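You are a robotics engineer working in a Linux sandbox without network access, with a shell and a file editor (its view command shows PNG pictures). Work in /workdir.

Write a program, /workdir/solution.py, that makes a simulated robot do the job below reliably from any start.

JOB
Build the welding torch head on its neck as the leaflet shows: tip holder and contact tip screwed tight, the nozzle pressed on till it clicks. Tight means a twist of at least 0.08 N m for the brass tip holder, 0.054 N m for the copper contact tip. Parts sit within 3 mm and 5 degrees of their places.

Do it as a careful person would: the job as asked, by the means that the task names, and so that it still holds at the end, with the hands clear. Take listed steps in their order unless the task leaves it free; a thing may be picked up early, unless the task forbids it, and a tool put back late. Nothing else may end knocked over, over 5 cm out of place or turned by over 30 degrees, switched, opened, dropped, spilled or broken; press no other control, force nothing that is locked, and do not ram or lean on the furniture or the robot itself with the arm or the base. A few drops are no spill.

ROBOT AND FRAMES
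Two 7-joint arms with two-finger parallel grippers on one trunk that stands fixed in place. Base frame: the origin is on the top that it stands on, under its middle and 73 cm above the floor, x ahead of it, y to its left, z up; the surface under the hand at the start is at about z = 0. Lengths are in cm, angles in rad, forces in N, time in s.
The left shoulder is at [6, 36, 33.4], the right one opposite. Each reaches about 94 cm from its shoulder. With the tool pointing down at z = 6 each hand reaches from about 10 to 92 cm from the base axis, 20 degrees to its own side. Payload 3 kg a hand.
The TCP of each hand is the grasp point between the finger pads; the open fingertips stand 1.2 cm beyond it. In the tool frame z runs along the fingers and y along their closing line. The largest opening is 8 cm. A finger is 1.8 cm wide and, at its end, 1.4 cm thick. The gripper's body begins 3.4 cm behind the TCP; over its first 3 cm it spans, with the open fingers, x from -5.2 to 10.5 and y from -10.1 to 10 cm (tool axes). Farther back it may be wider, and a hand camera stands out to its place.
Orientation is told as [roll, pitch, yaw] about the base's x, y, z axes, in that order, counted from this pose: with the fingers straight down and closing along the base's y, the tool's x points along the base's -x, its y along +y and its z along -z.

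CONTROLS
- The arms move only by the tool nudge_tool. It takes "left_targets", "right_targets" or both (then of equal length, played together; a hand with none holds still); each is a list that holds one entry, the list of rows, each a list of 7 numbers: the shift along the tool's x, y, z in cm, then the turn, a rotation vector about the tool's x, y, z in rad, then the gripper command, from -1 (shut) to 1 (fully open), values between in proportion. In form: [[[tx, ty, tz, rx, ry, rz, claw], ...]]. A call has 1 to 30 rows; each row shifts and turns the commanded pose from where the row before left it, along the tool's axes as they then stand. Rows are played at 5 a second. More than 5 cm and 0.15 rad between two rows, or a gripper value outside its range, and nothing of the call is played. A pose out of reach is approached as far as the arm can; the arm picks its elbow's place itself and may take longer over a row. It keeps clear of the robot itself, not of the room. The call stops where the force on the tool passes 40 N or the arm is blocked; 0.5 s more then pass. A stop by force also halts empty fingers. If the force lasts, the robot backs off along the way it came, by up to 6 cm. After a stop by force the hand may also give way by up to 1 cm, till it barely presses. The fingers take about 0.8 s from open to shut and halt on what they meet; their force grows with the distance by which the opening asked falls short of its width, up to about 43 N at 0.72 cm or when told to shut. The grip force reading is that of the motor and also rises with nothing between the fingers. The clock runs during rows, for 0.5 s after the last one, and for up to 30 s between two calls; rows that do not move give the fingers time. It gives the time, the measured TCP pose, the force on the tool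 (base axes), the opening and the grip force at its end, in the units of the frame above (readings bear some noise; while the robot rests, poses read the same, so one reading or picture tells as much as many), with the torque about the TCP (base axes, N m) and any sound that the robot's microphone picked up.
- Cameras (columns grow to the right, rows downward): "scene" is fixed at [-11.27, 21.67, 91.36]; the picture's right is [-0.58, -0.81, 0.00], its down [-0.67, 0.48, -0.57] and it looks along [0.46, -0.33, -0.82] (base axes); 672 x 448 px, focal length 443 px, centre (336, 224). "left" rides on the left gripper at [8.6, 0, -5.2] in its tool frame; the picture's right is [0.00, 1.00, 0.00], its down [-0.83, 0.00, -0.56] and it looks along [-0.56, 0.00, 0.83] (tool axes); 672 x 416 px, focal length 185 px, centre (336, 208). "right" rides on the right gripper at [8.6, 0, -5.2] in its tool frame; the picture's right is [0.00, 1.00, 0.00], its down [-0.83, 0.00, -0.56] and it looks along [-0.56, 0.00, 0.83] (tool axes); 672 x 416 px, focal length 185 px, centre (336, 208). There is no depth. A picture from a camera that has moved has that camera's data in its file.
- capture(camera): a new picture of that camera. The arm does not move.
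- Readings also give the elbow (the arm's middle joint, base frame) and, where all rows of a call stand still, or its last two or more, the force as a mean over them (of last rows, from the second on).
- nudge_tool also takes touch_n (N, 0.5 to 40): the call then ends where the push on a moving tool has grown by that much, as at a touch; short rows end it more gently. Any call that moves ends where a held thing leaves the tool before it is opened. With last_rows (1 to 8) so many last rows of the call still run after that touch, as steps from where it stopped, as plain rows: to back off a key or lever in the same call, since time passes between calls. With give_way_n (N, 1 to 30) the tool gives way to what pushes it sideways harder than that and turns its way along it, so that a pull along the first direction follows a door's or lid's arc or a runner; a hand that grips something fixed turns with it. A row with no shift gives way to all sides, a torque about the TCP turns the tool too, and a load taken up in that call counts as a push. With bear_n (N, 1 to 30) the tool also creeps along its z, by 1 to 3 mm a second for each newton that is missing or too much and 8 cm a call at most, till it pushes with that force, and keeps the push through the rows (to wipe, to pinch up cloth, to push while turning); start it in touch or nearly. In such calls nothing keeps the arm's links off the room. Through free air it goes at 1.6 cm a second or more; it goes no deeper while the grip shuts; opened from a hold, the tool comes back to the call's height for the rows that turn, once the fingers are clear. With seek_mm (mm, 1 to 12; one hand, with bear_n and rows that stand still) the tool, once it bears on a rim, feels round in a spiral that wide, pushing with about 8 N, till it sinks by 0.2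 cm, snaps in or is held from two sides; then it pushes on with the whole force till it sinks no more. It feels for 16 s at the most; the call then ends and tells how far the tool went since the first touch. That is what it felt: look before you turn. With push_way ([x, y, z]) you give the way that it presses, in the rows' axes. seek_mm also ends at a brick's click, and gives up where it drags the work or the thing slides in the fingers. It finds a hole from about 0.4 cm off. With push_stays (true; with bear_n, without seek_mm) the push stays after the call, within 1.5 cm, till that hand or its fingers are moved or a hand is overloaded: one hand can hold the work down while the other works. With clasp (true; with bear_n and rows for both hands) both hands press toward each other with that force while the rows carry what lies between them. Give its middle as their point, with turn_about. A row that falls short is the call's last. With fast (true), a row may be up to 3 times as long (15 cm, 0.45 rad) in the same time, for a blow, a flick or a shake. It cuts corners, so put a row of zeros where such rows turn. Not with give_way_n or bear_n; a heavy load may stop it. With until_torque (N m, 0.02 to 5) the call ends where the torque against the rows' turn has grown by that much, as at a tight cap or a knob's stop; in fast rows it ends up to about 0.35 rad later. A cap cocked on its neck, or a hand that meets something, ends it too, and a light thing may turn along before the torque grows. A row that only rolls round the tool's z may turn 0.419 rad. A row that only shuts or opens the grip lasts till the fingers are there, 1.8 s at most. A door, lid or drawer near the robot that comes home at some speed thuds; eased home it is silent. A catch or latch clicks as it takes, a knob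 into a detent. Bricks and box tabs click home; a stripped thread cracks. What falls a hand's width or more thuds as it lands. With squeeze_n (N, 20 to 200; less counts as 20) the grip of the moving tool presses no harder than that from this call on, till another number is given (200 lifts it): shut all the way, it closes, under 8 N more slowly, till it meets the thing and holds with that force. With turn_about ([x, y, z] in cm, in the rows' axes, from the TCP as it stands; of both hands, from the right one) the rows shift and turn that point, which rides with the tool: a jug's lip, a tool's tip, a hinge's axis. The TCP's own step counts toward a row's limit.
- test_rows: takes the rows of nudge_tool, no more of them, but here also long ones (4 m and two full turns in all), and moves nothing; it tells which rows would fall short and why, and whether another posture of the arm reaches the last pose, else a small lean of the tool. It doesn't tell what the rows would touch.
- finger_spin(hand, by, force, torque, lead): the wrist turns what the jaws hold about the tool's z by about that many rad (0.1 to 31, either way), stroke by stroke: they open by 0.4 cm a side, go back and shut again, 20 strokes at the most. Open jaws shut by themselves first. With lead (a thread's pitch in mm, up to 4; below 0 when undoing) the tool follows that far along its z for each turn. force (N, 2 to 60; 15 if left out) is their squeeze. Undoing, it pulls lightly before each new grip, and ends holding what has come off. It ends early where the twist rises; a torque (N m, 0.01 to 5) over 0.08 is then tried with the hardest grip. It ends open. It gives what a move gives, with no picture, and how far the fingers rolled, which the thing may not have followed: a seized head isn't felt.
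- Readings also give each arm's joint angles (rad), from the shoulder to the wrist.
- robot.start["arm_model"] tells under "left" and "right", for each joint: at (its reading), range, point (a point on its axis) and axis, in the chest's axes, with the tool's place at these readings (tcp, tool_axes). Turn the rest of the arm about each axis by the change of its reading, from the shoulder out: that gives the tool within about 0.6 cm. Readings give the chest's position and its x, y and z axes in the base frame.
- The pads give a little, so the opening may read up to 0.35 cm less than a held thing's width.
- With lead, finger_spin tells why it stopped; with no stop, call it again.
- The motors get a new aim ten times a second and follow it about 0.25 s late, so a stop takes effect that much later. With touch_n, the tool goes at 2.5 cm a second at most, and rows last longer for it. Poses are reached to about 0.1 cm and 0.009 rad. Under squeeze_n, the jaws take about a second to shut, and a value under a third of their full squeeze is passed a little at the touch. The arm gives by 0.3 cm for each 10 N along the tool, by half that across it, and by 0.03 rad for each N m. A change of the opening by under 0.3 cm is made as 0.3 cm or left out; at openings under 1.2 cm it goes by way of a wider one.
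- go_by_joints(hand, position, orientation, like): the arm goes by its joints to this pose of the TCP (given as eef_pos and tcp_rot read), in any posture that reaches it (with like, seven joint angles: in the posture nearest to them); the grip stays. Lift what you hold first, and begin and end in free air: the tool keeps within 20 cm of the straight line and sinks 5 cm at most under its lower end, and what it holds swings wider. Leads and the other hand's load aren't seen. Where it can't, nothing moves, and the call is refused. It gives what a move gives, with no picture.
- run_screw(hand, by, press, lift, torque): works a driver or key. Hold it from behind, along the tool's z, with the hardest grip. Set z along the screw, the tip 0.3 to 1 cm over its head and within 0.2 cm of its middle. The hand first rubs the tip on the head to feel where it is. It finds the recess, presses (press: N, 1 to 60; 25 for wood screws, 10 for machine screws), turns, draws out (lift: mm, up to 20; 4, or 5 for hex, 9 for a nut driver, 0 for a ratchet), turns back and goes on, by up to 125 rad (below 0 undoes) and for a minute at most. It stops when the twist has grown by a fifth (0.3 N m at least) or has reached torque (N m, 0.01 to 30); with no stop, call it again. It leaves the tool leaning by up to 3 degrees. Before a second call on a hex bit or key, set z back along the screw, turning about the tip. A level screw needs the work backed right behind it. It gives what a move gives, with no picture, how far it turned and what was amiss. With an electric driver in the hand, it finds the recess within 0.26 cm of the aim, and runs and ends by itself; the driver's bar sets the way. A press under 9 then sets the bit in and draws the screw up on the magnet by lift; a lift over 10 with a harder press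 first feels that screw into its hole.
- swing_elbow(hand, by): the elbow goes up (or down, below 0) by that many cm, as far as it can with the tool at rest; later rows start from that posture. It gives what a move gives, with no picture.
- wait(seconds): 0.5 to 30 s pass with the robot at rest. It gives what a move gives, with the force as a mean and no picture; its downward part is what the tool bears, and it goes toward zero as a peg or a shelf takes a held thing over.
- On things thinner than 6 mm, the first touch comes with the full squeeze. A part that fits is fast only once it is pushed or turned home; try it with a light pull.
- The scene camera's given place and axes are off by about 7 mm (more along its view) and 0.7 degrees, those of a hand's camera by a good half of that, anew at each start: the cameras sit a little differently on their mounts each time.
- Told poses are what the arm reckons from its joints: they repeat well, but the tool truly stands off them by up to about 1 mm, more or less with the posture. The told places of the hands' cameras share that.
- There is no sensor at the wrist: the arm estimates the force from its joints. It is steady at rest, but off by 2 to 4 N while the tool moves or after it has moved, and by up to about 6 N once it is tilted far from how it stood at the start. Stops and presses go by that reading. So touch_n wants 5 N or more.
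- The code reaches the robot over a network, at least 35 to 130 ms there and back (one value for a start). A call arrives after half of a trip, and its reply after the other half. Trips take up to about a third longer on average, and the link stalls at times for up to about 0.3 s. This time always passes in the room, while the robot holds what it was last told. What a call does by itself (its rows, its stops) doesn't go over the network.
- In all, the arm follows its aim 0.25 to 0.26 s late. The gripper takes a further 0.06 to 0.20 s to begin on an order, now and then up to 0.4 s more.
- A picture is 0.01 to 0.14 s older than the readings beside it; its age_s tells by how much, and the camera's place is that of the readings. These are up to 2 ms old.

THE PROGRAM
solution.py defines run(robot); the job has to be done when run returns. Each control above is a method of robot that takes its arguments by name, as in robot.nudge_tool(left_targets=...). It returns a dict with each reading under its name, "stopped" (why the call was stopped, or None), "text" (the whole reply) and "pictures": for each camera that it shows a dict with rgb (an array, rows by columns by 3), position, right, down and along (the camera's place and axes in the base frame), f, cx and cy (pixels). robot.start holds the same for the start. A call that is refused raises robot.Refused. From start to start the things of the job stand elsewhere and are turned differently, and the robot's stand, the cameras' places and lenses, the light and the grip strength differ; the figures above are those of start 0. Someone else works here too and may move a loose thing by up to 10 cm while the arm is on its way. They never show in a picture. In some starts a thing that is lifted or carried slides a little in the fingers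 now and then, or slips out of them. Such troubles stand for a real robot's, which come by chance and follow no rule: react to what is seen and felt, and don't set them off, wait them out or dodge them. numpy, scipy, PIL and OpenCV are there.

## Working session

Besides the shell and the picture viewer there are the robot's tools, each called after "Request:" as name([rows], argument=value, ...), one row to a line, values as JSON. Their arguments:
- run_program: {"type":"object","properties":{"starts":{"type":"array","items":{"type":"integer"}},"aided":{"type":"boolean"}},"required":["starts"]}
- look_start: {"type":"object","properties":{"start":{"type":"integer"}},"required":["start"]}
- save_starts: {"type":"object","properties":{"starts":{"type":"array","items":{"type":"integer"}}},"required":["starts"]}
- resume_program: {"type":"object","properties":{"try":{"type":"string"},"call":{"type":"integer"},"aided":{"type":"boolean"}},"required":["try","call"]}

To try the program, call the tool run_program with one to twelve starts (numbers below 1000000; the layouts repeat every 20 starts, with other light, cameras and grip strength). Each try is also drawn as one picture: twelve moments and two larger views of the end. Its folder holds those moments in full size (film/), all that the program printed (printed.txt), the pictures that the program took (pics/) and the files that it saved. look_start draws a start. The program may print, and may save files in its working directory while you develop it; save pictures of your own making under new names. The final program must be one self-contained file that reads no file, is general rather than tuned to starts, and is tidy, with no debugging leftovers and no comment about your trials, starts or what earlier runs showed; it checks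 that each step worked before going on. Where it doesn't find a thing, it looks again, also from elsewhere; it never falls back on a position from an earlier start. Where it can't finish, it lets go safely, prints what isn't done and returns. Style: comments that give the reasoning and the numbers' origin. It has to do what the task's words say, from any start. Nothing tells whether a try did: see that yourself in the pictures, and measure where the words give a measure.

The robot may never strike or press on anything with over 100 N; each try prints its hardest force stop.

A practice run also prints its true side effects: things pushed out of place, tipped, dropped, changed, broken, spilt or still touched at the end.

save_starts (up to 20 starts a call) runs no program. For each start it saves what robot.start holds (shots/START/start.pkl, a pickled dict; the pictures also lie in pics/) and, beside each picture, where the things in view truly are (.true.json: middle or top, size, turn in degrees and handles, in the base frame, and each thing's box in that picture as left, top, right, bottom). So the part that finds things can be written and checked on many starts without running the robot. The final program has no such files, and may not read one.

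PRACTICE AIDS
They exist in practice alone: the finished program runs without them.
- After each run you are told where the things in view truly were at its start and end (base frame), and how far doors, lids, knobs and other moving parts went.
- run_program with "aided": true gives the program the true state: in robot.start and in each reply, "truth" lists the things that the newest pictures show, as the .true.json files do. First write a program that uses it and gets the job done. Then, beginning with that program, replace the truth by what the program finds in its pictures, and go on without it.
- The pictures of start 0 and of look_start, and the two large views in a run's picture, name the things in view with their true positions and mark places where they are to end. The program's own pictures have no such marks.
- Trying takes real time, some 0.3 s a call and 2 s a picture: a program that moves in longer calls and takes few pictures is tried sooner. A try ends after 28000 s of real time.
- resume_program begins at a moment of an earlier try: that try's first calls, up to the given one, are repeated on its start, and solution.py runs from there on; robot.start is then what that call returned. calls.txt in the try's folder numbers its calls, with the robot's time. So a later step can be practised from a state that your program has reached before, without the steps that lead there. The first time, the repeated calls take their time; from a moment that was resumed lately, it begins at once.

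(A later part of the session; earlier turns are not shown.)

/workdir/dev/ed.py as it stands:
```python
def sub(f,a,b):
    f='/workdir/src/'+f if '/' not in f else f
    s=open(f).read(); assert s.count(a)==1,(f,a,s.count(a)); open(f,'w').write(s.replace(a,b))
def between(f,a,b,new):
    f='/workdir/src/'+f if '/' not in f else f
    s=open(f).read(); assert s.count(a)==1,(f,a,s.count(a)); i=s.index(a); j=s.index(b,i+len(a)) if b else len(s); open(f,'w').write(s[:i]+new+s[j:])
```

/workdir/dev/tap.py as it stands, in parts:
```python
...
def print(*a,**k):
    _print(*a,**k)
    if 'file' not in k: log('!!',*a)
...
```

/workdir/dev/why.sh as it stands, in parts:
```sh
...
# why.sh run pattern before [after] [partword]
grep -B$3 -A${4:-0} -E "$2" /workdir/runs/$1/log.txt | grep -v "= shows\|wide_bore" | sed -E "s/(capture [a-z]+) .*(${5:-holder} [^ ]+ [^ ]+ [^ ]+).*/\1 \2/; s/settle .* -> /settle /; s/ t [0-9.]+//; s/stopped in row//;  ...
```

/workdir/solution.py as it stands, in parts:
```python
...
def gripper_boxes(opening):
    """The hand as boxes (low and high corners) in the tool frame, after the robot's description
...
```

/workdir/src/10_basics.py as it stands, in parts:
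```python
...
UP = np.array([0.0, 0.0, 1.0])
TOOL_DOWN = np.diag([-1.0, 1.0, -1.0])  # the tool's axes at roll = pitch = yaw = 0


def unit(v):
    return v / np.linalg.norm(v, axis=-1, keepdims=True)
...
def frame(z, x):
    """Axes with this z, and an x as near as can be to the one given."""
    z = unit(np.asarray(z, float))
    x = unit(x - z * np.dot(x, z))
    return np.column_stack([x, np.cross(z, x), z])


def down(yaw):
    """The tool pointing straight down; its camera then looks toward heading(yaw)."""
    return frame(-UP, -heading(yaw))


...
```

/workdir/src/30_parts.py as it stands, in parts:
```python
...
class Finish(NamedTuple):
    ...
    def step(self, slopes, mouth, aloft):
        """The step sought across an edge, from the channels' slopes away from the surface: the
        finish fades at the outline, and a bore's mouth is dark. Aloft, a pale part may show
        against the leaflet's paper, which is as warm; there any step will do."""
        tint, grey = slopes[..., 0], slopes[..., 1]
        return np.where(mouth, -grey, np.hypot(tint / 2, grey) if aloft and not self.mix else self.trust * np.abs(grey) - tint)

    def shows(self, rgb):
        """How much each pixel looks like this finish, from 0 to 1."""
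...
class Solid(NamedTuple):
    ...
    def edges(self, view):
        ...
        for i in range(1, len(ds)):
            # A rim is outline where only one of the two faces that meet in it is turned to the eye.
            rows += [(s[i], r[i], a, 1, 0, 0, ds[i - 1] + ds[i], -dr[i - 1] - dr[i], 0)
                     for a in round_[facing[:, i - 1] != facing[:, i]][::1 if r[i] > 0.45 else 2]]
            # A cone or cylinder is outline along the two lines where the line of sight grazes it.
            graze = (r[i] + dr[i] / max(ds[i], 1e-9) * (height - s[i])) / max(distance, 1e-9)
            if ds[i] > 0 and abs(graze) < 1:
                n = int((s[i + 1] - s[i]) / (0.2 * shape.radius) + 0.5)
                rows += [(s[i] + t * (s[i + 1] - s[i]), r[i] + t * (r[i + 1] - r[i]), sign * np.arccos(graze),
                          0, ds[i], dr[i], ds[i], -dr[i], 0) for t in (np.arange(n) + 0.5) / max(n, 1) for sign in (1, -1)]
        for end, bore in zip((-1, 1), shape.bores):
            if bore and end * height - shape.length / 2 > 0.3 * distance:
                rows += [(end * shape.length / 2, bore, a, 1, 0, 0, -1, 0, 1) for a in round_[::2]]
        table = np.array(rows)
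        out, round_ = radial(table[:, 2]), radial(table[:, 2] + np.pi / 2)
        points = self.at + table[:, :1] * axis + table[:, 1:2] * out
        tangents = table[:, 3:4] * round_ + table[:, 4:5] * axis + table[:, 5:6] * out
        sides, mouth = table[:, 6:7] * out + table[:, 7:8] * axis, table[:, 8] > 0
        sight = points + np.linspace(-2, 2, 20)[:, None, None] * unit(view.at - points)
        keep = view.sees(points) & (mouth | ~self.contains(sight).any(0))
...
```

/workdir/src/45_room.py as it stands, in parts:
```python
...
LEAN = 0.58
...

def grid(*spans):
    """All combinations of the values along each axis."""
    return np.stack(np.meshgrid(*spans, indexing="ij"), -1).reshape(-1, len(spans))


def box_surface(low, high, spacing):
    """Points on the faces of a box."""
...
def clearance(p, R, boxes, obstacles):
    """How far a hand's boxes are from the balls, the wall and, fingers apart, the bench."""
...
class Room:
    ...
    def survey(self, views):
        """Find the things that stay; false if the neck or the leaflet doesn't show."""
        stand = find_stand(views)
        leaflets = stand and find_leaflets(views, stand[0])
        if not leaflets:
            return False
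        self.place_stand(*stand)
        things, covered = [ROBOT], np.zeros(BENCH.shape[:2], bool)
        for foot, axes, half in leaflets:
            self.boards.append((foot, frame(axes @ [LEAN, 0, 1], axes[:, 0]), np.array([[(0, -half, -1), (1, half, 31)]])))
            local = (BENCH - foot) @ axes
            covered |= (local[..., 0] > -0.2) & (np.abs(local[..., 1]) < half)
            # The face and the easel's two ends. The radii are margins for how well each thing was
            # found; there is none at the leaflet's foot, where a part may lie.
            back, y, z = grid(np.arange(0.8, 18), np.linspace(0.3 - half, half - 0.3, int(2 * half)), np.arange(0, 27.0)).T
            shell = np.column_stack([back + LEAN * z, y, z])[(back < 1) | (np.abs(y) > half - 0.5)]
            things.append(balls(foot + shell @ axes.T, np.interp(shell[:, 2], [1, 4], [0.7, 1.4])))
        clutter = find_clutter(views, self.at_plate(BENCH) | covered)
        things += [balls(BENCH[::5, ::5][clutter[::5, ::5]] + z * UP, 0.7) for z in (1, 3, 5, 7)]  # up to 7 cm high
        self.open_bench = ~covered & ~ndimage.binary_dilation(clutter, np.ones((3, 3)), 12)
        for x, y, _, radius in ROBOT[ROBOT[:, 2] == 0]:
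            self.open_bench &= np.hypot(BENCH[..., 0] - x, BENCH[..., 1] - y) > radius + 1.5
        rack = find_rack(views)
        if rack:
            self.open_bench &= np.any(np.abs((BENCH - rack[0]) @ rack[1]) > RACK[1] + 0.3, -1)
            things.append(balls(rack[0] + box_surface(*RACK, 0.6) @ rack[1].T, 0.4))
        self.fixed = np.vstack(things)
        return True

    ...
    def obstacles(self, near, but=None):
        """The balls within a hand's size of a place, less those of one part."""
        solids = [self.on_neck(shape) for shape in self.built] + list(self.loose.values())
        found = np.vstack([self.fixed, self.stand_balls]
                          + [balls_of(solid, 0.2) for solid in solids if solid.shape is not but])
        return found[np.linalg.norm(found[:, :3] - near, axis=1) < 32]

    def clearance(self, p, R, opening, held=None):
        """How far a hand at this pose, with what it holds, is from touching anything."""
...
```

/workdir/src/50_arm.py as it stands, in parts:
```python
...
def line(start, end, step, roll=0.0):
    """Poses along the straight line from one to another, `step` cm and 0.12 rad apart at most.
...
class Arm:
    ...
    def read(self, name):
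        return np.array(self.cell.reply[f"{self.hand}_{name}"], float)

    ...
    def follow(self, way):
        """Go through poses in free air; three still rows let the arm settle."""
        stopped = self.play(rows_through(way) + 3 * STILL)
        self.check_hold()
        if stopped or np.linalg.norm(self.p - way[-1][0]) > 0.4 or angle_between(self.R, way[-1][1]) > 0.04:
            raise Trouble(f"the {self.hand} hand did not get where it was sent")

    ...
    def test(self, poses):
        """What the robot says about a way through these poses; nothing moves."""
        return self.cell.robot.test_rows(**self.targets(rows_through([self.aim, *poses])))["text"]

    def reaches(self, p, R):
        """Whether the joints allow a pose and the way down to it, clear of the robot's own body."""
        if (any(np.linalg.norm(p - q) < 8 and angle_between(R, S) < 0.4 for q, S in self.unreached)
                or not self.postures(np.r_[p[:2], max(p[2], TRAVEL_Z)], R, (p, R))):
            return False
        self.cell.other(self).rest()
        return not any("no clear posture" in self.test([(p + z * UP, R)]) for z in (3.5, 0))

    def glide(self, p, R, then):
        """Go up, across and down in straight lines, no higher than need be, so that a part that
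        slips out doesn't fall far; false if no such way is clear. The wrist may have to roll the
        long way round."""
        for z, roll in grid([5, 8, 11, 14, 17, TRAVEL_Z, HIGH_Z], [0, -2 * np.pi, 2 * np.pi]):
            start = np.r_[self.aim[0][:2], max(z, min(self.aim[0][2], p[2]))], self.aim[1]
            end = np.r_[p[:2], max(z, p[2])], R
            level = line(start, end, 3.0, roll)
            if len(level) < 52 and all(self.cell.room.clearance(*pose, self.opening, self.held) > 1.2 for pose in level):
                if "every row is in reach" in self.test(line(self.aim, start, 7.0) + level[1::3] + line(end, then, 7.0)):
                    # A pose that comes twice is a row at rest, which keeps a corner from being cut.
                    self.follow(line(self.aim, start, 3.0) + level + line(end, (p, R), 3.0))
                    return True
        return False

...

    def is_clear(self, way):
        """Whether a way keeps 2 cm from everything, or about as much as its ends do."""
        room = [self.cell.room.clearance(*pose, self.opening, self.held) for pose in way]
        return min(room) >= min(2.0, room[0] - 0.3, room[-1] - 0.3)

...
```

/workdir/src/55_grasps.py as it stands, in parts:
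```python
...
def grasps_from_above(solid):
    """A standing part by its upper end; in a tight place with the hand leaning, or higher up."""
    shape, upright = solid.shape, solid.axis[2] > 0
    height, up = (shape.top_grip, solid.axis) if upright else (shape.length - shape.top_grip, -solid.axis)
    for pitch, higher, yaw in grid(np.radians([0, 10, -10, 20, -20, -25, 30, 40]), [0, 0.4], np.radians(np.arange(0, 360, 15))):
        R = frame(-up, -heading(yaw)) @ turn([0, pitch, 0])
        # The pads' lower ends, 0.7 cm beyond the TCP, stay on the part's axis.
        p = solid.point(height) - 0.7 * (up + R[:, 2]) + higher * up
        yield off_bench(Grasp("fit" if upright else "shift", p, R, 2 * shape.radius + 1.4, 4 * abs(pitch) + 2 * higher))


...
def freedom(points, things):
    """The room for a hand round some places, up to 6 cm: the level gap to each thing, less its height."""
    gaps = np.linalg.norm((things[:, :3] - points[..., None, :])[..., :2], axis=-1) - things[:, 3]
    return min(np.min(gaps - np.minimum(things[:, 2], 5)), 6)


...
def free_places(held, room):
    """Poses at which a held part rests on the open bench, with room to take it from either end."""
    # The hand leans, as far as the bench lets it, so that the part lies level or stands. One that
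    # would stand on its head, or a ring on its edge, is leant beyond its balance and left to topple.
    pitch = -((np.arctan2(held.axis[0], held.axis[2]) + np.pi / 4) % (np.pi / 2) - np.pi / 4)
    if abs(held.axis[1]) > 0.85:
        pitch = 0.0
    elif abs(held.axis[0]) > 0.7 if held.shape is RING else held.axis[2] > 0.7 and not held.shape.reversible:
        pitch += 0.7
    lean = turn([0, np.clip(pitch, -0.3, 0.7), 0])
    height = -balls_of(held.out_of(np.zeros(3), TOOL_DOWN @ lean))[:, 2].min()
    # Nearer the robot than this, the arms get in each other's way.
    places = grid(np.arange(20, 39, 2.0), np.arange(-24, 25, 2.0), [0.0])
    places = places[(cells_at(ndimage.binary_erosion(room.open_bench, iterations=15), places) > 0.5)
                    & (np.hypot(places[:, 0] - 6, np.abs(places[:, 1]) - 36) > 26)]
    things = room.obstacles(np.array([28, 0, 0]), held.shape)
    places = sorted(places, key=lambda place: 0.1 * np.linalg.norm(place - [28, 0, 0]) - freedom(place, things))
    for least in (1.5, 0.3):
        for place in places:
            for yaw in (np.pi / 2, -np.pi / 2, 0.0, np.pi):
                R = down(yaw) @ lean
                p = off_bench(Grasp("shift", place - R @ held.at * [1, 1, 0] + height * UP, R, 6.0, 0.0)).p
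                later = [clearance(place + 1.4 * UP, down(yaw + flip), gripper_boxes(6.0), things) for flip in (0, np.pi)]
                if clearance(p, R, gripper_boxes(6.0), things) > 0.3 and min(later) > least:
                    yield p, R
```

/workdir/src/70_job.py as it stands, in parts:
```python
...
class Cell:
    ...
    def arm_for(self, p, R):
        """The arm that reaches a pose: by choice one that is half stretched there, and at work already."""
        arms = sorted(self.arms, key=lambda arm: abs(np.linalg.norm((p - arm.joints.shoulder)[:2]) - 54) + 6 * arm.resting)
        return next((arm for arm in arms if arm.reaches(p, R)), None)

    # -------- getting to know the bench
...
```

```bash
cd /workdir && grep -n "passed its limit\|40 N" runs/048_start100/log.txt | cut -c1-250; sed -n '183,196p;264,274p;344,362p' runs/048_start100/log.txt | grep -v "= shows\|wide_bore" | sed -E "s/(capture [a-z]+) .*(holder [^ ]+ [^ ]+ [^ ]+).*/\1 \2/; s/settle .* -> /settle /; s/targets=/n/" | cut -c1-200
```

```text
842:#666 nudge r t 1328.8 [37.11, -7.96, 10.29] [0.002, 0.003, 0.498] op 2.43 F [-1.1, -1.5, 3.8] targets=8 touch_n=25 stopped in row 6 (right hand): the force on the tool passed its limit  heard: snap
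  = settle holder@[ 34.9  -13.93   0.7 ]/[ 0.29  0.96 -0.  ] 0.1s
#151 nudge l t 251.4 [34.67, -14.88, 4.37] [0.0, -0.002, 1.283] op 2.99 F [-0.3, -0.1, -0.7] n4 
#152 nudge l t 254.6 [34.63, -14.77, 1.36] [0.0, -0.002, 1.283] op 2.99 F [0.4, 0.7, -1.0] n13 touch_n=7.0 
#153 capture left holder [34.9, -13.9, 0.7]/90
  = settle holder@[ 34.9  -13.93   0.7 ]/[ 0.29  0.96 -0.  ] 0.2s
#154 nudge l t 256.2 [34.63, -14.77, 1.36] [0.002, -0.002, 1.274] op 2.99 F [0.7, 0.9, -1.2] n4 
#155 nudge l t 257.2 [34.63, -14.77, 1.35] [0.002, -0.002, 1.274] op 1.3 F [0.7, 0.9, -1.0] n1 squeeze=40 
  = grip holder@[ 34.9  -13.93   0.7 ]/[ 0.29  0.96 -0.  ] held holder@[-0.88 -0.    0.66]/[-1.  0.  0.]
#156 nudge l t 258.3 [34.61, -14.77, 4.82] [0.002, -0.002, 1.274] op 0.0 F [0.1, 1.5, -1.0] n3 stopped in row 3 (left hand): the held thing left the tool; the comman
!! Attempt 1: the tip holder slipped out of the fingers.
>> recover ()
#157 nudge l t 259.2 [34.6, -14.77, 4.8] [0.002, -0.002, 1.274] op 0.99 F [0.1, 1.5, -1.0] n1 
#213 capture left holder [35.0, -13.5, 1.3]/180
  = settle holder@[ 35.03 -13.51   1.33]/[ 0. -0. -1.] 0.2s
#214 nudge l t 373.1 [35.03, -13.53, 2.65] [-0.002, 0.0, -1.571] op 2.8 F [-0.8, 0.3, -1.6] n4 
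#215 nudge l t 374.3 [35.03, -13.53, 2.64] [-0.002, 0.0, -1.571] op 1.31 F [-0.9, 0.3, -1.4] n1 squeeze=40 
  = grip holder@[ 35.03 -13.51   1.33]/[ 0. -0. -1.] held holder@[ 0.02 -0.    1.32]/[-0.  0.  1.]
#216 nudge l t 375.4 [35.06, -13.53, 6.11] [-0.002, 0.0, -1.571] op 0.0 F [0.5, -0.4, -1.5] n3 stopped in row 3 (left hand): the held thing left the tool; the comman
!! Attempt 2: the tip holder slipped out of the fingers.
>> recover ()
#217 nudge l t 376.3 [35.05, -13.53, 6.1] [-0.002, 0.0, -1.571] op 0.99 F [0.5, -0.5, -1.5] n1 
#275 nudge l t 481.3 [37.42, -16.0, 4.29] [0.0, -0.002, 2.164] op 2.98 F [-0.5, 0.7, -0.1] n4 
#276 nudge l t 484.3 [37.39, -15.99, 1.33] [0.0, -0.002, 2.164] op 2.98 F [-0.8, 0.5, -0.5] n12 touch_n=7.0 
#277 capture left holder [36.8, -15.2, 0.7]/90
  = settle holder@[ 36.86 -15.23   0.68]/[-0.55  0.84 -0.  ] 0.1s
#278 nudge l t 485.9 [37.38, -15.98, 1.32] [0.0, -0.002, 2.156] op 2.98 F [-0.8, 0.6, -1.1] n4 
#279 nudge l t 487.1 [37.38, -15.98, 1.31] [0.0, -0.001, 2.147] op 1.31 F [0.1, 0.4, -0.6] n1 squeeze=40 
  = grip holder@[ 36.86 -15.23   0.68]/[-0.55  0.84 -0.  ] held holder@[-0.92  0.    0.64]/[-1. -0.  0.]
#280 nudge l t 488.2 [37.31, -16.0, 4.79] [0.0, -0.001, 2.147] op 1.31 F [-0.2, 0.3, -2.3] n3 
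>> hand_over (, left)
#281 test l eve every row is in reach
#282 nudge l t 489.6 [37.4, -15.98, 10.78] [-0.001, -0.001, 2.147] op 0.0 F [-0.1, 0.9, -2.7] n30 stopped in row 3 (left hand): the held thing left the tool; the comman
!! Attempt 3: the tip holder slipped out of the fingers.
>> recover ()
#283 nudge l t 490.6 [37.41, -15.99, 10.78] [0.0, -0.001, 2.147] op 0.99 F [-0.3, 0.7, -2.6] n1 
#284 nudge l t 492.3 [37.38, -15.99, 15.76] [0.0, -0.001, 2.147] op 0.99 F [-0.2, 1.0, -1.6] n6 
>> fit (, tip holder)
>> inspect (, tip holder)
```

```bash
cd /workdir && cat mk.sh; python3 -m pyflakes --version; python3 -m pycodestyle --version; awk 'length>120{print FILENAME": "FNR": "length}' src/*.py; python3 - <<'E'
import re,glob,ast
s=''.join(open(f).read() for f in sorted(glob.glob('/workdir/src/*.py')))
t=ast.parse(s)
names=set()
for n in ast.walk(t):
    if isinstance(n,(ast.FunctionDef,ast.ClassDef)): names.add(n.name)
    if isinstance(n,ast.Name) and isinstance(n.ctx,ast.Store): names.add(n.id)
    if isinstance(n,ast.Attribute) and isinstance(n.ctx,ast.Store): names.add(n.attr)
print([n for n in names if len(re.findall(r'\b'+n+r'\b',s))<2], len(s.split('\n')))
E
```

```text
#!/bin/bash
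cd /workdir; cat src/*.py "$@" > solution.py; python3 -c "exec(open('solution.py').read())"
src/30_parts.py: 28: 127
src/30_parts.py: 124: 123
src/45_room.py: 233: 123
src/45_room.py: 238: 123
src/50_arm.py: 186: 121
src/50_arm.py: 187: 121
src/55_grasps.py: 33: 128
src/55_grasps.py: 143: 122
src/70_job.py: 33: 123
['run'] 1735
python3.13: No module named pyflakes
python3.13: No module named pycodestyle
```

```bash
cd /workdir && cat > /tmp/e.py <<'E'
exec(open('/workdir/dev/ed.py').read())
f='src/10_basics.py'; s=open(f).read()
s='''"""Builds a welding torch head on its neck: insulator ring, tip holder (screwed), gas diffuser,
contact tip (screwed) and gas nozzle (pressed till it clicks), in the leaflet's order.

Each hand camera is first calibrated on its own fingers. A survey from high up then finds the
neck, the loose parts and what must not be touched. Parts are placed by fitting their outlines,
as turned shapes, to the pictures, and are looked at again on the way down to them. A part that
stands is taken from above; one that lies is passed to the other hand, which takes it by its top
end. It is lowered onto the neck by feel, and each further step is chosen by what the neck then
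shows. After a slip, or where a part has been moved, the robot frees its hands and looks afresh.

Lengths are in cm, angles in rad and forces in N. A pose is a place p with a matrix R whose
columns are the tool's axes, both in the base frame. The sizes of the parts and of the bench's
fittings were measured in the hand cameras' pictures; none of their places is assumed.
"""
'''+s
s=s.replace('''TOOL_DOWN = np.diag([-1.0, 1.0, -1.0])  # the tool's axes at roll = pitch = yaw = 0
''','''TOOL_DOWN = np.diag([-1.0, 1.0, -1.0])  # the tool's axes at roll = pitch = yaw = 0


# ---------------------------------------------------------------- geometry''')
s=s.replace('geometry\n\ndef unit','geometry\n\ndef unit')
s+='''

def grid(*spans):
    """All combinations of the values along each axis."""
    return np.stack(np.meshgrid(*spans, indexing="ij"), -1).reshape(-1, len(spans))
'''
open(f,'w').write(s)
sub('src/45_room.py','''def grid(*spans):
    """All combinations of the values along each axis."""
    return np.stack(np.meshgrid(*spans, indexing="ij"), -1).reshape(-1, len(spans))


''','')
f='src/30_parts.py'
s=open(f).read().lstrip('\n'); open(f,'w').write('\n\n'+s)
sub(f,'''        return np.where(mouth, -grey, np.hypot(tint / 2, grey) if aloft and not self.mix else self.trust * np.abs(grey) - tint)
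''','''        outline = np.hypot(tint / 2, grey) if aloft and not self.mix else self.trust * np.abs(grey) - tint
        return np.where(mouth, -grey, outline)
''')
sub(f,'''                rows += [(s[i] + t * (s[i + 1] - s[i]), r[i] + t * (r[i + 1] - r[i]), sign * np.arccos(graze),
                          0, ds[i], dr[i], ds[i], -dr[i], 0) for t in (np.arange(n) + 0.5) / max(n, 1) for sign in (1, -1)]
''','''                rows += [(s[i] + t * (s[i + 1] - s[i]), r[i] + t * (r[i + 1] - r[i]), sign * np.arccos(graze),
                          0, ds[i], dr[i], ds[i], -dr[i], 0)
                         for t in (np.arange(n) + 0.5) / max(n, 1) for sign in (1, -1)]
''')
f='src/45_room.py'
sub(f,'''            self.boards.append((foot, frame(axes @ [LEAN, 0, 1], axes[:, 0]), np.array([[(0, -half, -1), (1, half, 31)]])))
''','''            face = np.array([[(0, -half, -1), (1, half, 31)]])
            self.boards.append((foot, frame(axes @ [LEAN, 0, 1], axes[:, 0]), face))
''')
sub(f,'''            back, y, z = grid(np.arange(0.8, 18), np.linspace(0.3 - half, half - 0.3, int(2 * half)), np.arange(0, 27.0)).T
''','''            back, y, z = grid(np.arange(0.8, 18), np.linspace(0.3 - half, half - 0.3, int(2 * half)), range(27)).T
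''')
f='src/50_arm.py'
sub(f,'''            if len(level) < 52 and all(self.cell.room.clearance(*pose, self.opening, self.held) > 1.2 for pose in level):
                if "every row is in reach" in self.test(line(self.aim, start, 7.0) + level[1::3] + line(end, then, 7.0)):
                    # A pose that comes twice is a row at rest, which keeps a corner from being cut.
                    self.follow(line(self.aim, start, 3.0) + level + line(end, (p, R), 3.0))
                    return True
''','''            sparse = line(self.aim, start, 7.0) + level[1::3] + line(end, then, 7.0)  # a test takes 30 rows
            if (len(level) < 52 and all(self.clearance(*pose) > 1.2 for pose in level)
                    and "every row is in reach" in self.test(sparse)):
                # A pose that comes twice is a row at rest, which keeps a corner from being cut.
                self.follow(line(self.aim, start, 3.0) + level + line(end, (p, R), 3.0))
                return True
''')
sub(f,'''    def is_clear(self, way):
        """Whether a way keeps 2 cm from everything, or about as much as its ends do."""
        room = [self.cell.room.clearance(*pose, self.opening, self.held) for pose in way]
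''','''    def clearance(self, p, R):
        return self.cell.room.clearance(p, R, self.opening, self.held)

    def is_clear(self, way):
        """Whether a way keeps 2 cm from everything, or about as much as its ends do."""
        room = [self.clearance(*pose) for pose in way]
''')
f='src/55_grasps.py'
sub(f,'''    for pitch, higher, yaw in grid(np.radians([0, 10, -10, 20, -20, -25, 30, 40]), [0, 0.4], np.radians(np.arange(0, 360, 15))):
''','''    pitches, yaws = np.radians([0, 10, -10, 20, -20, -25, 30, 40]), np.radians(np.arange(0, 360, 15))
    for pitch, higher, yaw in grid(pitches, [0, 0.4], yaws):
''')
sub(f,'''                later = [clearance(place + 1.4 * UP, down(yaw + flip), gripper_boxes(6.0), things) for flip in (0, np.pi)]
                if clearance(p, R, gripper_boxes(6.0), things) > 0.3 and min(later) > least:
''','''                later = [clearance(place + 1.4 * UP, down(yaw + flip), hand, things) for flip in (0, np.pi)]
                if clearance(p, R, hand, things) > 0.3 and min(later) > least:
''')
sub(f,'''    things = room.obstacles(np.array([28, 0, 0]), held.shape)
    places = sorted(places, key=lambda place: 0.1 * np.linalg.norm(place - [28, 0, 0]) - freedom(place, things))
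''','''    middle, hand = places.mean(0), gripper_boxes(6.0)
    things = room.obstacles(middle, held.shape)
    places = sorted(places, key=lambda place: 0.1 * np.linalg.norm(place - middle) - freedom(place, things))
''')
f='src/70_job.py'
sub(f,'''        arms = sorted(self.arms, key=lambda arm: abs(np.linalg.norm((p - arm.joints.shoulder)[:2]) - 54) + 6 * arm.resting)
        return next((arm for arm in arms if arm.reaches(p, R)), None)
''','''        def effort(arm):
            return abs(np.linalg.norm((p - arm.joints.shoulder)[:2]) - 54) + 6 * arm.resting

        return next((arm for arm in sorted(self.arms, key=effort) if arm.reaches(p, R)), None)
''')
E
python3 /tmp/e.py; ./mk.sh; awk 'length>120{print FILENAME": "FNR": "length}' src/*.py; sed -n 1,40p solution.py; grep -n -B3 -A2 '^# -----' solution.py | head -90
```

```text
"""Builds a welding torch head on its neck: insulator ring, tip holder (screwed), gas diffuser,
contact tip (screwed) and gas nozzle (pressed till it clicks), in the leaflet's order.

Each hand camera is first calibrated on its own fingers. A survey from high up then finds the
neck, the loose parts and what must not be touched. Parts are placed by fitting their outlines,
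as turned shapes, to the pictures, and are looked at again on the way down to them. A part that
stands is taken from above; one that lies is passed to the other hand, which takes it by its top
end. It is lowered onto the neck by feel, and each further step is chosen by what the neck then
shows. After a slip, or where a part has been moved, the robot frees its hands and looks afresh.

Lengths are in cm, angles in rad and forces in N. A pose is a place p with a matrix R whose
columns are the tool's axes, both in the base frame. The sizes of the parts and of the bench's
fittings were measured in the hand cameras' pictures; none of their places is assumed.
"""
from typing import NamedTuple

import cv2
import numpy as np
from scipy import ndimage
from scipy.optimize import least_squares
from scipy.spatial.transform import Rotation

UP = np.array([0.0, 0.0, 1.0])
TOOL_DOWN = np.diag([-1.0, 1.0, -1.0])  # the tool's axes at roll = pitch = yaw = 0


# ---------------------------------------------------------------- geometry

def unit(v):
    return v / np.linalg.norm(v, axis=-1, keepdims=True)


def turn(rotvec):
    return Rotation.from_rotvec(rotvec).as_matrix()


def rotvec_of(R):
    return Rotation.from_matrix(R).as_rotvec()


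24-TOOL_DOWN = np.diag([-1.0, 1.0, -1.0])  # the tool's axes at roll = pitch = yaw = 0
25-
26-
27:# ---------------------------------------------------------------- geometry
28-
29-def unit(v):
--
75-    """All combinations of the values along each axis."""
76-    return np.stack(np.meshgrid(*spans, indexing="ij"), -1).reshape(-1, len(spans))
77-
78:# ---------------------------------------------------------------- cameras
79-
80-# The hand camera as built, in the tool frame (from the robot's description).
--
249-    return (e * spread)[:6], np.sum(np.abs(misses(e)) < 0.6) / count
250-
251-
252:# ---------------------------------------------------------------- the parts, and finding them
253-
254-def warmth(rgb):
--
444-    return solid
445-
446-
447:# ---------------------------------------------------------------- the arm's joints
448-
449-class Joints:
--
509-        return found
510-
511-
512:# ---------------------------------------------------------------- the bench and what stands on it
513-
514-CELL = 0.2  # cm to a cell of the maps
--
817-        return clearance(p, R, boxes, self.obstacles(p, held and held.shape))
818-
819-
820:# ---------------------------------------------------------------- moving an arm
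821-
822-class Trouble(Exception):
--
1084-        return View(self.picture(), self.p + self.R @ at, self.R @ axes, hands + self.cell.room.screens(), self.gain)
1085-
1086-
1087:# ---------------------------------------------------------------- choosing a grasp
1088-
1089-class Grasp(NamedTuple):
--
1231-                    yield p, R
1232-
1233-
1234:# ---------------------------------------------------------------- close looks
1235-
1236-def viewpoints(solid, room):
--
1336-    return solid if search([solid], views)[0][0] + np.mean([wall_share(solid, view) for view in views]) > 1.25 else None
1337-
1338-
1339:# ---------------------------------------------------------------- the job
1340-
1341-NADIR = frame([-0.56, 0, -0.83], np.array([-1.0, 0, 0]))  # the hand's camera looks straight down
```

```bash
cd /workdir && cat > /tmp/e.py <<'E'
exec(open('/workdir/dev/ed.py').read())
sub('src/55_grasps.py','middle, hand = places.mean(0), gripper_boxes(6.0)','middle, hand = np.array([28, 0, 0]), gripper_boxes(6.0)')
s=open('src/20_camera.py').read().lstrip('\n'); open('src/20_camera.py','w').write('\n\n'+s)
E
python3 /tmp/e.py; mv src/40_joints.py src/48_joints.py; ./mk.sh dev/tap.py
```

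```text
(no output)
```

Request:
run_program(starts=[200,201,202,203,204,205,206,207,208,209,210,211], aided=true)

```text
start 200: the program ran to its end; ended at 964 s after 449 calls; force stops 0; side effects: none; picture: runs/049_start200/film.png
truly, at the start (base frame, cm): insulator ring middle [27.8, 2.9, 0.6], turned -118.0 degrees; gas diffuser middle [12.9, -3.3, 1.1], turned -131.0 degrees; brass tip holder middle [34.9, -13.9, 0.7], turned 74.0 degrees; copper contact tip middle [39.4, -22.5, 0.5], turned 16.0 degrees; gas nozzle middle [28.4, -23.5, 1.2], turned 87.0 degrees; torch head leaflet middle [55.4, -0.9, 13.3], turned -89.0 degrees; power board leaflet middle [62.4, -60.0, 13.3], turned -90.0 degrees; board relay middle [42.5, -42.9, 2.1], turned 0.0 degrees; striped capacitor middle [42.0, -36.5, 3.5], turned -90.0 degrees; board relay middle [35.5, -42.9, 2.1], turned 0.0 degrees; striped capacitor middle [35.0, -36.5, 3.5], turned 0.0 degrees; pink parts pad middle [35.0, -39.5, 0.6], turned -90.0 degrees; ring choke middle [28.0, -42.9, 2.6], turned 0.0 degrees; striped capacitor middle [28.0, -36.5, 3.5], turned 180.0 degrees
truly, at the end (base frame, cm): insulator ring middle [37.0, -8.0, 7.6], turned -147.0 degrees; gas diffuser middle [37.0, -8.0, 9.3], turned 171.0 degrees; brass tip holder middle [37.0, -8.0, 9.5], turned -70.0 degrees; copper contact tip middle [37.0, -8.0, 11.6], turned 33.0 degrees; gas nozzle middle [37.1, -8.0, 9.5], turned -63.0 degrees; power board leaflet middle [62.4, -60.0, 13.3], turned -90.0 degrees; board relay middle [42.5, -42.9, 2.1], turned 0.0 degrees; striped capacitor middle [42.0, -36.5, 3.5], turned -90.0 degrees; board relay middle [35.5, -42.9, 2.1], turned 0.0 degrees
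The torch head is built.

start 201: the program ran to its end; ended at 1068 s after 544 calls; force stops 0; side effects: none; picture: runs/049_start201/film.png
truly, at the start (base frame, cm): insulator ring middle [15.1, 6.8, 0.6], turned -6.0 degrees; gas diffuser middle [25.4, 4.5, 1.1], turned -72.0 degrees; brass tip holder middle [37.4, -1.3, 0.7], turned 62.0 degrees; copper contact tip middle [16.5, 19.8, 0.5], turned 110.0 degrees; gas nozzle middle [32.3, -17.7, 1.2], turned -12.0 degrees; torch head leaflet middle [54.0, -2.3, 13.3], turned -90.0 degrees; striped capacitor middle [37.0, -31.5, 3.5], turned -90.0 degrees; board relay middle [37.5, -37.9, 2.1], turned 0.0 degrees; striped capacitor middle [30.0, -31.5, 3.5], turned 0.0 degrees
truly, at the end (base frame, cm): insulator ring middle [32.0, -3.0, 7.6], turned -176.0 degrees; gas diffuser middle [32.0, -3.0, 9.3], turned -105.0 degrees; brass tip holder middle [32.0, -3.0, 9.4], turned -122.0 degrees; copper contact tip middle [32.0, -3.0, 11.6], turned -91.0 degrees; gas nozzle middle [32.0, -3.0, 9.5], turned -61.0 degrees; power board leaflet middle [57.4, -55.0, 13.3], turned -90.0 degrees
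Attempt 1: the tip holder is not where it was seen.
The torch head is built.

start 202: the program ran to its end; ended at 1062 s after 529 calls; force stops 0; side effects: none; picture: runs/049_start202/film.png
truly, at the start (base frame, cm): insulator ring middle [30.5, 1.2, 0.6], turned -146.0 degrees; gas diffuser middle [42.2, -4.6, 1.1], turned 66.0 degrees; brass tip holder middle [41.3, 8.7, 0.7], turned -170.0 degrees; copper contact tip middle [36.4, 4.9, 0.5], turned 145.0 degrees; gas nozzle middle [23.5, 2.0, 1.2], turned -180.0 degrees; torch head leaflet middle [60.4, 2.8, 13.3], turned -87.0 degrees; striped capacitor middle [42.0, -36.5, 3.5], turned -90.0 degrees; striped capacitor middle [35.0, -36.5, 3.5], turned 0.0 degrees; board relay middle [42.5, -42.9, 2.1], turned 0.0 degrees
truly, at the end (base frame, cm): copper contact tip middle [37.0, -8.0, 11.7], turned -24.0 degrees; gas nozzle middle [37.0, -8.0, 9.5], turned -120.0 degrees; power board leaflet middle [62.4, -60.0, 13.3], turned -90.0 degrees; board relay middle [42.5, -42.9, 2.1], turned 0.0 degrees; striped capacitor middle [42.0, -36.5, 3.5], turned -90.0 degrees; board relay middle [35.5, -42.9, 2.1], turned 0.0 degrees
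Attempt 1: the gas diffuser is not where it was seen.
The torch head is built.

start 203: the program ran to its end; ended at 931 s after 444 calls; force stops 0; side effects: none; picture: runs/049_start203/film.png
truly, at the start (base frame, cm): insulator ring middle [35.2, -5.9, 0.6], turned 22.0 degrees; gas diffuser middle [27.0, -7.7, 1.1], turned 127.0 degrees; brass tip holder middle [35.0, 24.8, 0.7], turned -82.0 degrees; copper contact tip middle [44.6, 4.2, 0.5], turned 16.0 degrees; gas nozzle middle [19.5, -5.5, 1.2], turned -11.0 degrees; striped capacitor middle [42.0, -21.5, 3.5], turned -90.0 degrees; board relay middle [42.5, -27.9, 2.1], turned 0.0 degrees; torch head leaflet middle [60.0, 8.1, 13.3], turned -84.0 degrees; striped capacitor middle [35.0, -21.5, 3.5], turned 0.0 degrees; power board leaflet middle [62.4, -45.0, 13.3], turned -90.0 degrees; board relay middle [35.5, -27.9, 2.1], turned 0.0 degrees; pink parts pad middle [35.0, -24.5, 0.6], turned -90.0 degrees; striped capacitor middle [28.0, -21.5, 3.5], turned 180.0 degrees; ring choke middle [28.0, -27.9, 2.6], turned 0.0 degrees
truly, at the end (base frame, cm): copper contact tip middle [37.0, 7.0, 11.7], turned 33.0 degrees; gas nozzle middle [37.0, 7.0, 9.5], turned -62.0 degrees; power board leaflet middle [62.4, -45.0, 13.3], turned -90.0 degrees; grey parts pad middle [35.0, -65.5, 1.1], turned -90.0 degrees
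The torch head is built.

start 204: the program ran to its end; ended at 1152 s after 547 calls; force stops 0; side effects: none; picture: runs/049_start204/film.png
truly, at the start (base frame, cm): insulator ring middle [11.8, 14.5, 0.6], turned -139.0 degrees; gas diffuser middle [23.8, 23.0, 1.1], turned -76.0 degrees; brass tip holder middle [20.2, -21.3, 0.7], turned -152.0 degrees; copper contact tip middle [40.9, 5.7, 0.5], turned 39.0 degrees; gas nozzle middle [34.7, 15.1, 1.2], turned -48.0 degrees; torch head leaflet middle [56.0, 1.5, 13.3], turned -90.0 degrees; striped capacitor middle [37.0, -31.5, 3.5], turned -90.0 degrees
truly, at the end (base frame, cm): copper contact tip middle [32.0, -3.0, 11.6], turned -116.0 degrees; gas nozzle middle [32.0, -3.0, 9.5], turned -118.0 degrees; power board leaflet middle [57.4, -55.0, 13.3], turned -90.0 degrees
The torch head is built.

start 205: the program ran to its end; ended at 929 s after 450 calls; force stops 0; side effects: none; picture: runs/049_start205/film.png
truly, at the start (base frame, cm): insulator ring middle [18.1, 2.1, 0.6], turned 102.0 degrees; gas diffuser middle [31.3, 34.5, 1.1], turned -42.0 degrees; brass tip holder middle [24.6, 20.3, 0.7], turned -61.0 degrees; copper contact tip middle [29.6, 16.7, 0.5], turned 170.0 degrees; gas nozzle middle [18.6, 10.3, 1.2], turned 1.0 degrees; torch head leaflet middle [53.4, 20.9, 13.3], turned -92.0 degrees; striped capacitor middle [42.0, -16.5, 3.5], turned -90.0 degrees; striped capacitor middle [35.0, -16.5, 3.5], turned 0.0 degrees
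truly, at the end (base frame, cm): copper contact tip middle [37.0, 12.0, 11.7], turned -30.0 degrees; gas nozzle middle [37.0, 12.0, 9.5], turned -118.0 degrees; power board leaflet middle [62.4, -40.0, 13.3], turned -90.0 degrees; grey parts pad middle [35.0, -60.5, 1.1], turned -90.0 degrees; fan housing middle [36.0, -80.5, 2.1], turned -90.0 degrees
The torch head is built.

start 206: the program ran to its end; ended at 1163 s after 561 calls; force stops 0; side effects: none; picture: runs/049_start206/film.png
truly, at the start (base frame, cm): gas diffuser middle [27.9, -10.0, 1.1], turned 56.0 degrees; brass tip holder middle [24.9, 7.8, 0.7], turned -111.0 degrees; gas nozzle middle [14.2, 7.3, 1.2], turned -34.0 degrees; torch head leaflet middle [52.9, 5.3, 13.3], turned -86.0 degrees; striped capacitor middle [37.0, -31.5, 3.5], turned -90.0 degrees; board relay middle [37.5, -37.9, 2.1], turned 0.0 degrees; power board leaflet middle [57.4, -55.0, 13.3], turned -90.0 degrees; striped capacitor middle [30.0, -31.5, 3.5], turned 0.0 degrees; board relay middle [30.5, -37.9, 2.1], turned 0.0 degrees; pink parts pad middle [30.0, -34.5, 0.6], turned -90.0 degrees
truly, at the end (base frame, cm): copper contact tip middle [32.0, -3.0, 11.6], turned -104.0 degrees; gas nozzle middle [32.0, -2.9, 9.5], turned -120.0 degrees; power board leaflet middle [57.4, -55.0, 13.3], turned -90.0 degrees
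Attempt 1: the gas diffuser is not where it was seen.
The torch head is built.

start 207: the program ran to its end; ended at 964 s after 436 calls; force stops 0; side effects: none; picture: runs/049_start207/film.png
truly, at the start (base frame, cm): insulator ring middle [26.9, -8.0, 0.6], turned -40.0 degrees; gas diffuser middle [25.9, -13.6, 1.1], turned -10.0 degrees; brass tip holder middle [24.9, 5.7, 0.7], turned -171.0 degrees; copper contact tip middle [40.1, -9.3, 0.5], turned 135.0 degrees; gas nozzle middle [32.9, 10.6, 1.2], turned 45.0 degrees; torch head leaflet middle [57.5, -8.5, 13.3], turned -91.0 degrees; striped capacitor middle [37.0, -36.5, 3.5], turned -90.0 degrees; board relay middle [37.5, -42.9, 2.1], turned 0.0 degrees; striped capacitor middle [30.0, -36.5, 3.5], turned 0.0 degrees; power board leaflet middle [57.4, -60.0, 13.3], turned -90.0 degrees; board relay middle [30.5, -42.9, 2.1], turned 0.0 degrees; pink parts pad middle [30.0, -39.5, 0.6], turned -90.0 degrees; striped capacitor middle [23.0, -36.5, 3.5], turned 180.0 degrees
truly, at the end (base frame, cm): copper contact tip middle [32.0, -8.0, 11.6], turned -56.0 degrees; gas nozzle middle [32.0, -8.0, 9.5], turned -119.0 degrees; power board leaflet middle [57.4, -60.0, 13.3], turned -90.0 degrees; board relay middle [37.5, -42.9, 2.1], turned 0.0 degrees
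The torch head is built.

start 208: the program ran to its end; ended at 1247 s after 637 calls; force stops 0; side effects: none; picture: runs/049_start208/film.png
truly, at the start (base frame, cm): insulator ring middle [36.9, -5.9, 0.6], turned -106.0 degrees; gas diffuser middle [29.0, -22.3, 1.1], turned 38.0 degrees; brass tip holder middle [33.2, -14.2, 0.7], turned 9.0 degrees; copper contact tip middle [20.8, -24.9, 0.5], turned 144.0 degrees; gas nozzle middle [13.2, 1.7, 1.2], turned 147.0 degrees; torch head leaflet middle [53.0, 1.5, 13.3], turned -93.0 degrees; power board leaflet middle [57.4, -60.0, 13.3], turned -90.0 degrees; striped capacitor middle [37.0, -36.5, 3.5], turned -90.0 degrees; board relay middle [37.5, -42.9, 2.1], turned 0.0 degrees; striped capacitor middle [30.0, -36.5, 3.5], turned 0.0 degrees; board relay middle [30.5, -42.9, 2.1], turned 0.0 degrees; pink parts pad middle [30.0, -39.5, 0.6], turned -90.0 degrees; ring choke middle [23.0, -42.9, 2.6], turned 0.0 degrees; striped capacitor middle [23.0, -36.5, 3.5], turned 180.0 degrees
truly, at the end (base frame, cm): copper contact tip middle [32.0, -8.0, 11.7], turned -38.0 degrees; gas nozzle middle [32.0, -8.0, 9.5], turned -132.0 degrees; power board leaflet middle [57.4, -60.0, 13.3], turned -90.0 degrees; board relay middle [37.5, -42.9, 2.1], turned 0.0 degrees
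Attempt 1: the tip holder is not where it was seen.
The torch head is built.

start 209: the program ran to its end; ended at 1152 s after 550 calls; force stops 0; side effects: none; picture: runs/049_start209/film.png
truly, at the start (base frame, cm): insulator ring middle [37.8, -5.6, 0.6], turned -157.0 degrees; gas diffuser middle [30.3, -15.3, 1.1], turned 36.0 degrees; brass tip holder middle [35.6, -15.8, 0.7], turned 11.0 degrees; copper contact tip middle [27.7, -11.1, 0.9], turned 177.0 degrees; gas nozzle middle [22.6, 0.0, 1.2], turned -77.0 degrees; torch head leaflet middle [54.3, -5.9, 13.3], turned -93.0 degrees; striped capacitor middle [37.0, -36.5, 3.5], turned -90.0 degrees; board relay middle [37.5, -42.9, 2.1], turned 0.0 degrees; striped capacitor middle [30.0, -36.5, 3.5], turned 0.0 degrees; power board leaflet middle [57.4, -60.0, 13.3], turned -90.0 degrees; board relay middle [30.5, -42.9, 2.1], turned 0.0 degrees; pink parts pad middle [30.0, -39.5, 0.6], turned -90.0 degrees; striped capacitor middle [23.0, -36.5, 3.5], turned -180.0 degrees; ring choke middle [23.0, -42.9, 2.6], turned 0.0 degrees
truly, at the end (base frame, cm): insulator ring middle [32.0, -8.0, 7.6], turned 71.0 degrees; gas diffuser middle [32.0, -8.0, 9.3], turned -119.0 degrees; brass tip holder middle [32.0, -8.0, 9.4], turned 89.0 degrees; copper contact tip middle [32.0, -8.0, 11.6], turned -96.0 degrees; gas nozzle middle [32.1, -8.1, 9.6], turned -61.0 degrees; power board leaflet middle [57.4, -60.0, 13.3], turned -90.0 degrees; board relay middle [37.5, -42.9, 2.1], turned 0.0 degrees
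The torch head is built.

start 210: the program ran to its end; ended at 1076 s after 539 calls; force stops 0; side effects: none; picture: runs/049_start210/film.png
truly, at the start (base frame, cm): insulator ring middle [34.7, 23.9, 0.6], turned 117.0 degrees; gas diffuser middle [25.8, -3.8, 1.1], turned -11.0 degrees; brass tip holder middle [24.4, 22.4, 0.7], turned -123.0 degrees; copper contact tip middle [40.7, 1.9, 0.5], turned -86.0 degrees; gas nozzle middle [13.8, 19.3, 1.2], turned 30.0 degrees; torch head leaflet middle [57.8, 14.4, 13.3], turned -99.0 degrees; striped capacitor middle [42.0, -16.5, 3.5], turned -90.0 degrees; board relay middle [42.5, -22.9, 2.1], turned 0.0 degrees; power board leaflet middle [62.4, -40.0, 13.3], turned -90.0 degrees; striped capacitor middle [35.0, -16.5, 3.5], turned 0.0 degrees
truly, at the end (base frame, cm): copper contact tip middle [37.0, 12.0, 11.7], turned 38.0 degrees; gas nozzle middle [37.0, 12.0, 9.5], turned -62.0 degrees; power board leaflet middle [62.4, -40.0, 13.3], turned -90.0 degrees; grey parts pad middle [35.0, -60.5, 1.1], turned -90.0 degrees; fan housing middle [36.0, -80.5, 2.1], turned -90.0 degrees
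The torch head is built.

start 211: the program ran to its end; ended at 1247 s after 606 calls; force stops 0; side effects: none; picture: runs/049_start211/film.png
truly, at the start (base frame, cm): insulator ring middle [12.5, 6.6, 0.6], turned 67.0 degrees; gas diffuser middle [37.0, -9.6, 1.1], turned -136.0 degrees; brass tip holder middle [42.4, 11.4, 0.7], turned 169.0 degrees; copper contact tip middle [32.5, 21.0, 0.5], turned -84.0 degrees; gas nozzle middle [21.1, 6.8, 1.2], turned 135.0 degrees; torch head leaflet middle [58.7, -6.0, 13.3], turned -92.0 degrees; striped capacitor middle [42.0, -26.5, 3.5], turned -90.0 degrees; board relay middle [42.5, -32.9, 2.1], turned 0.0 degrees; striped capacitor middle [35.0, -26.5, 3.5], turned 0.0 degrees; power board leaflet middle [62.4, -50.0, 13.3], turned -90.0 degrees; board relay middle [35.5, -32.9, 2.1], turned 0.0 degrees; pink parts pad middle [35.0, -29.5, 0.6], turned -90.0 degrees; striped capacitor middle [28.0, -26.5, 3.5], turned -180.0 degrees
truly, at the end (base frame, cm): copper contact tip middle [37.0, 2.0, 11.6], turned -172.0 degrees; gas nozzle middle [37.0, 2.1, 9.6], turned -118.0 degrees; power board leaflet middle [62.4, -50.0, 13.3], turned -90.0 degrees; grey parts pad middle [35.0, -70.5, 1.1], turned -90.0 degrees
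Attempt 1: the tip holder slipped out of the fingers.
The torch head is built.
```

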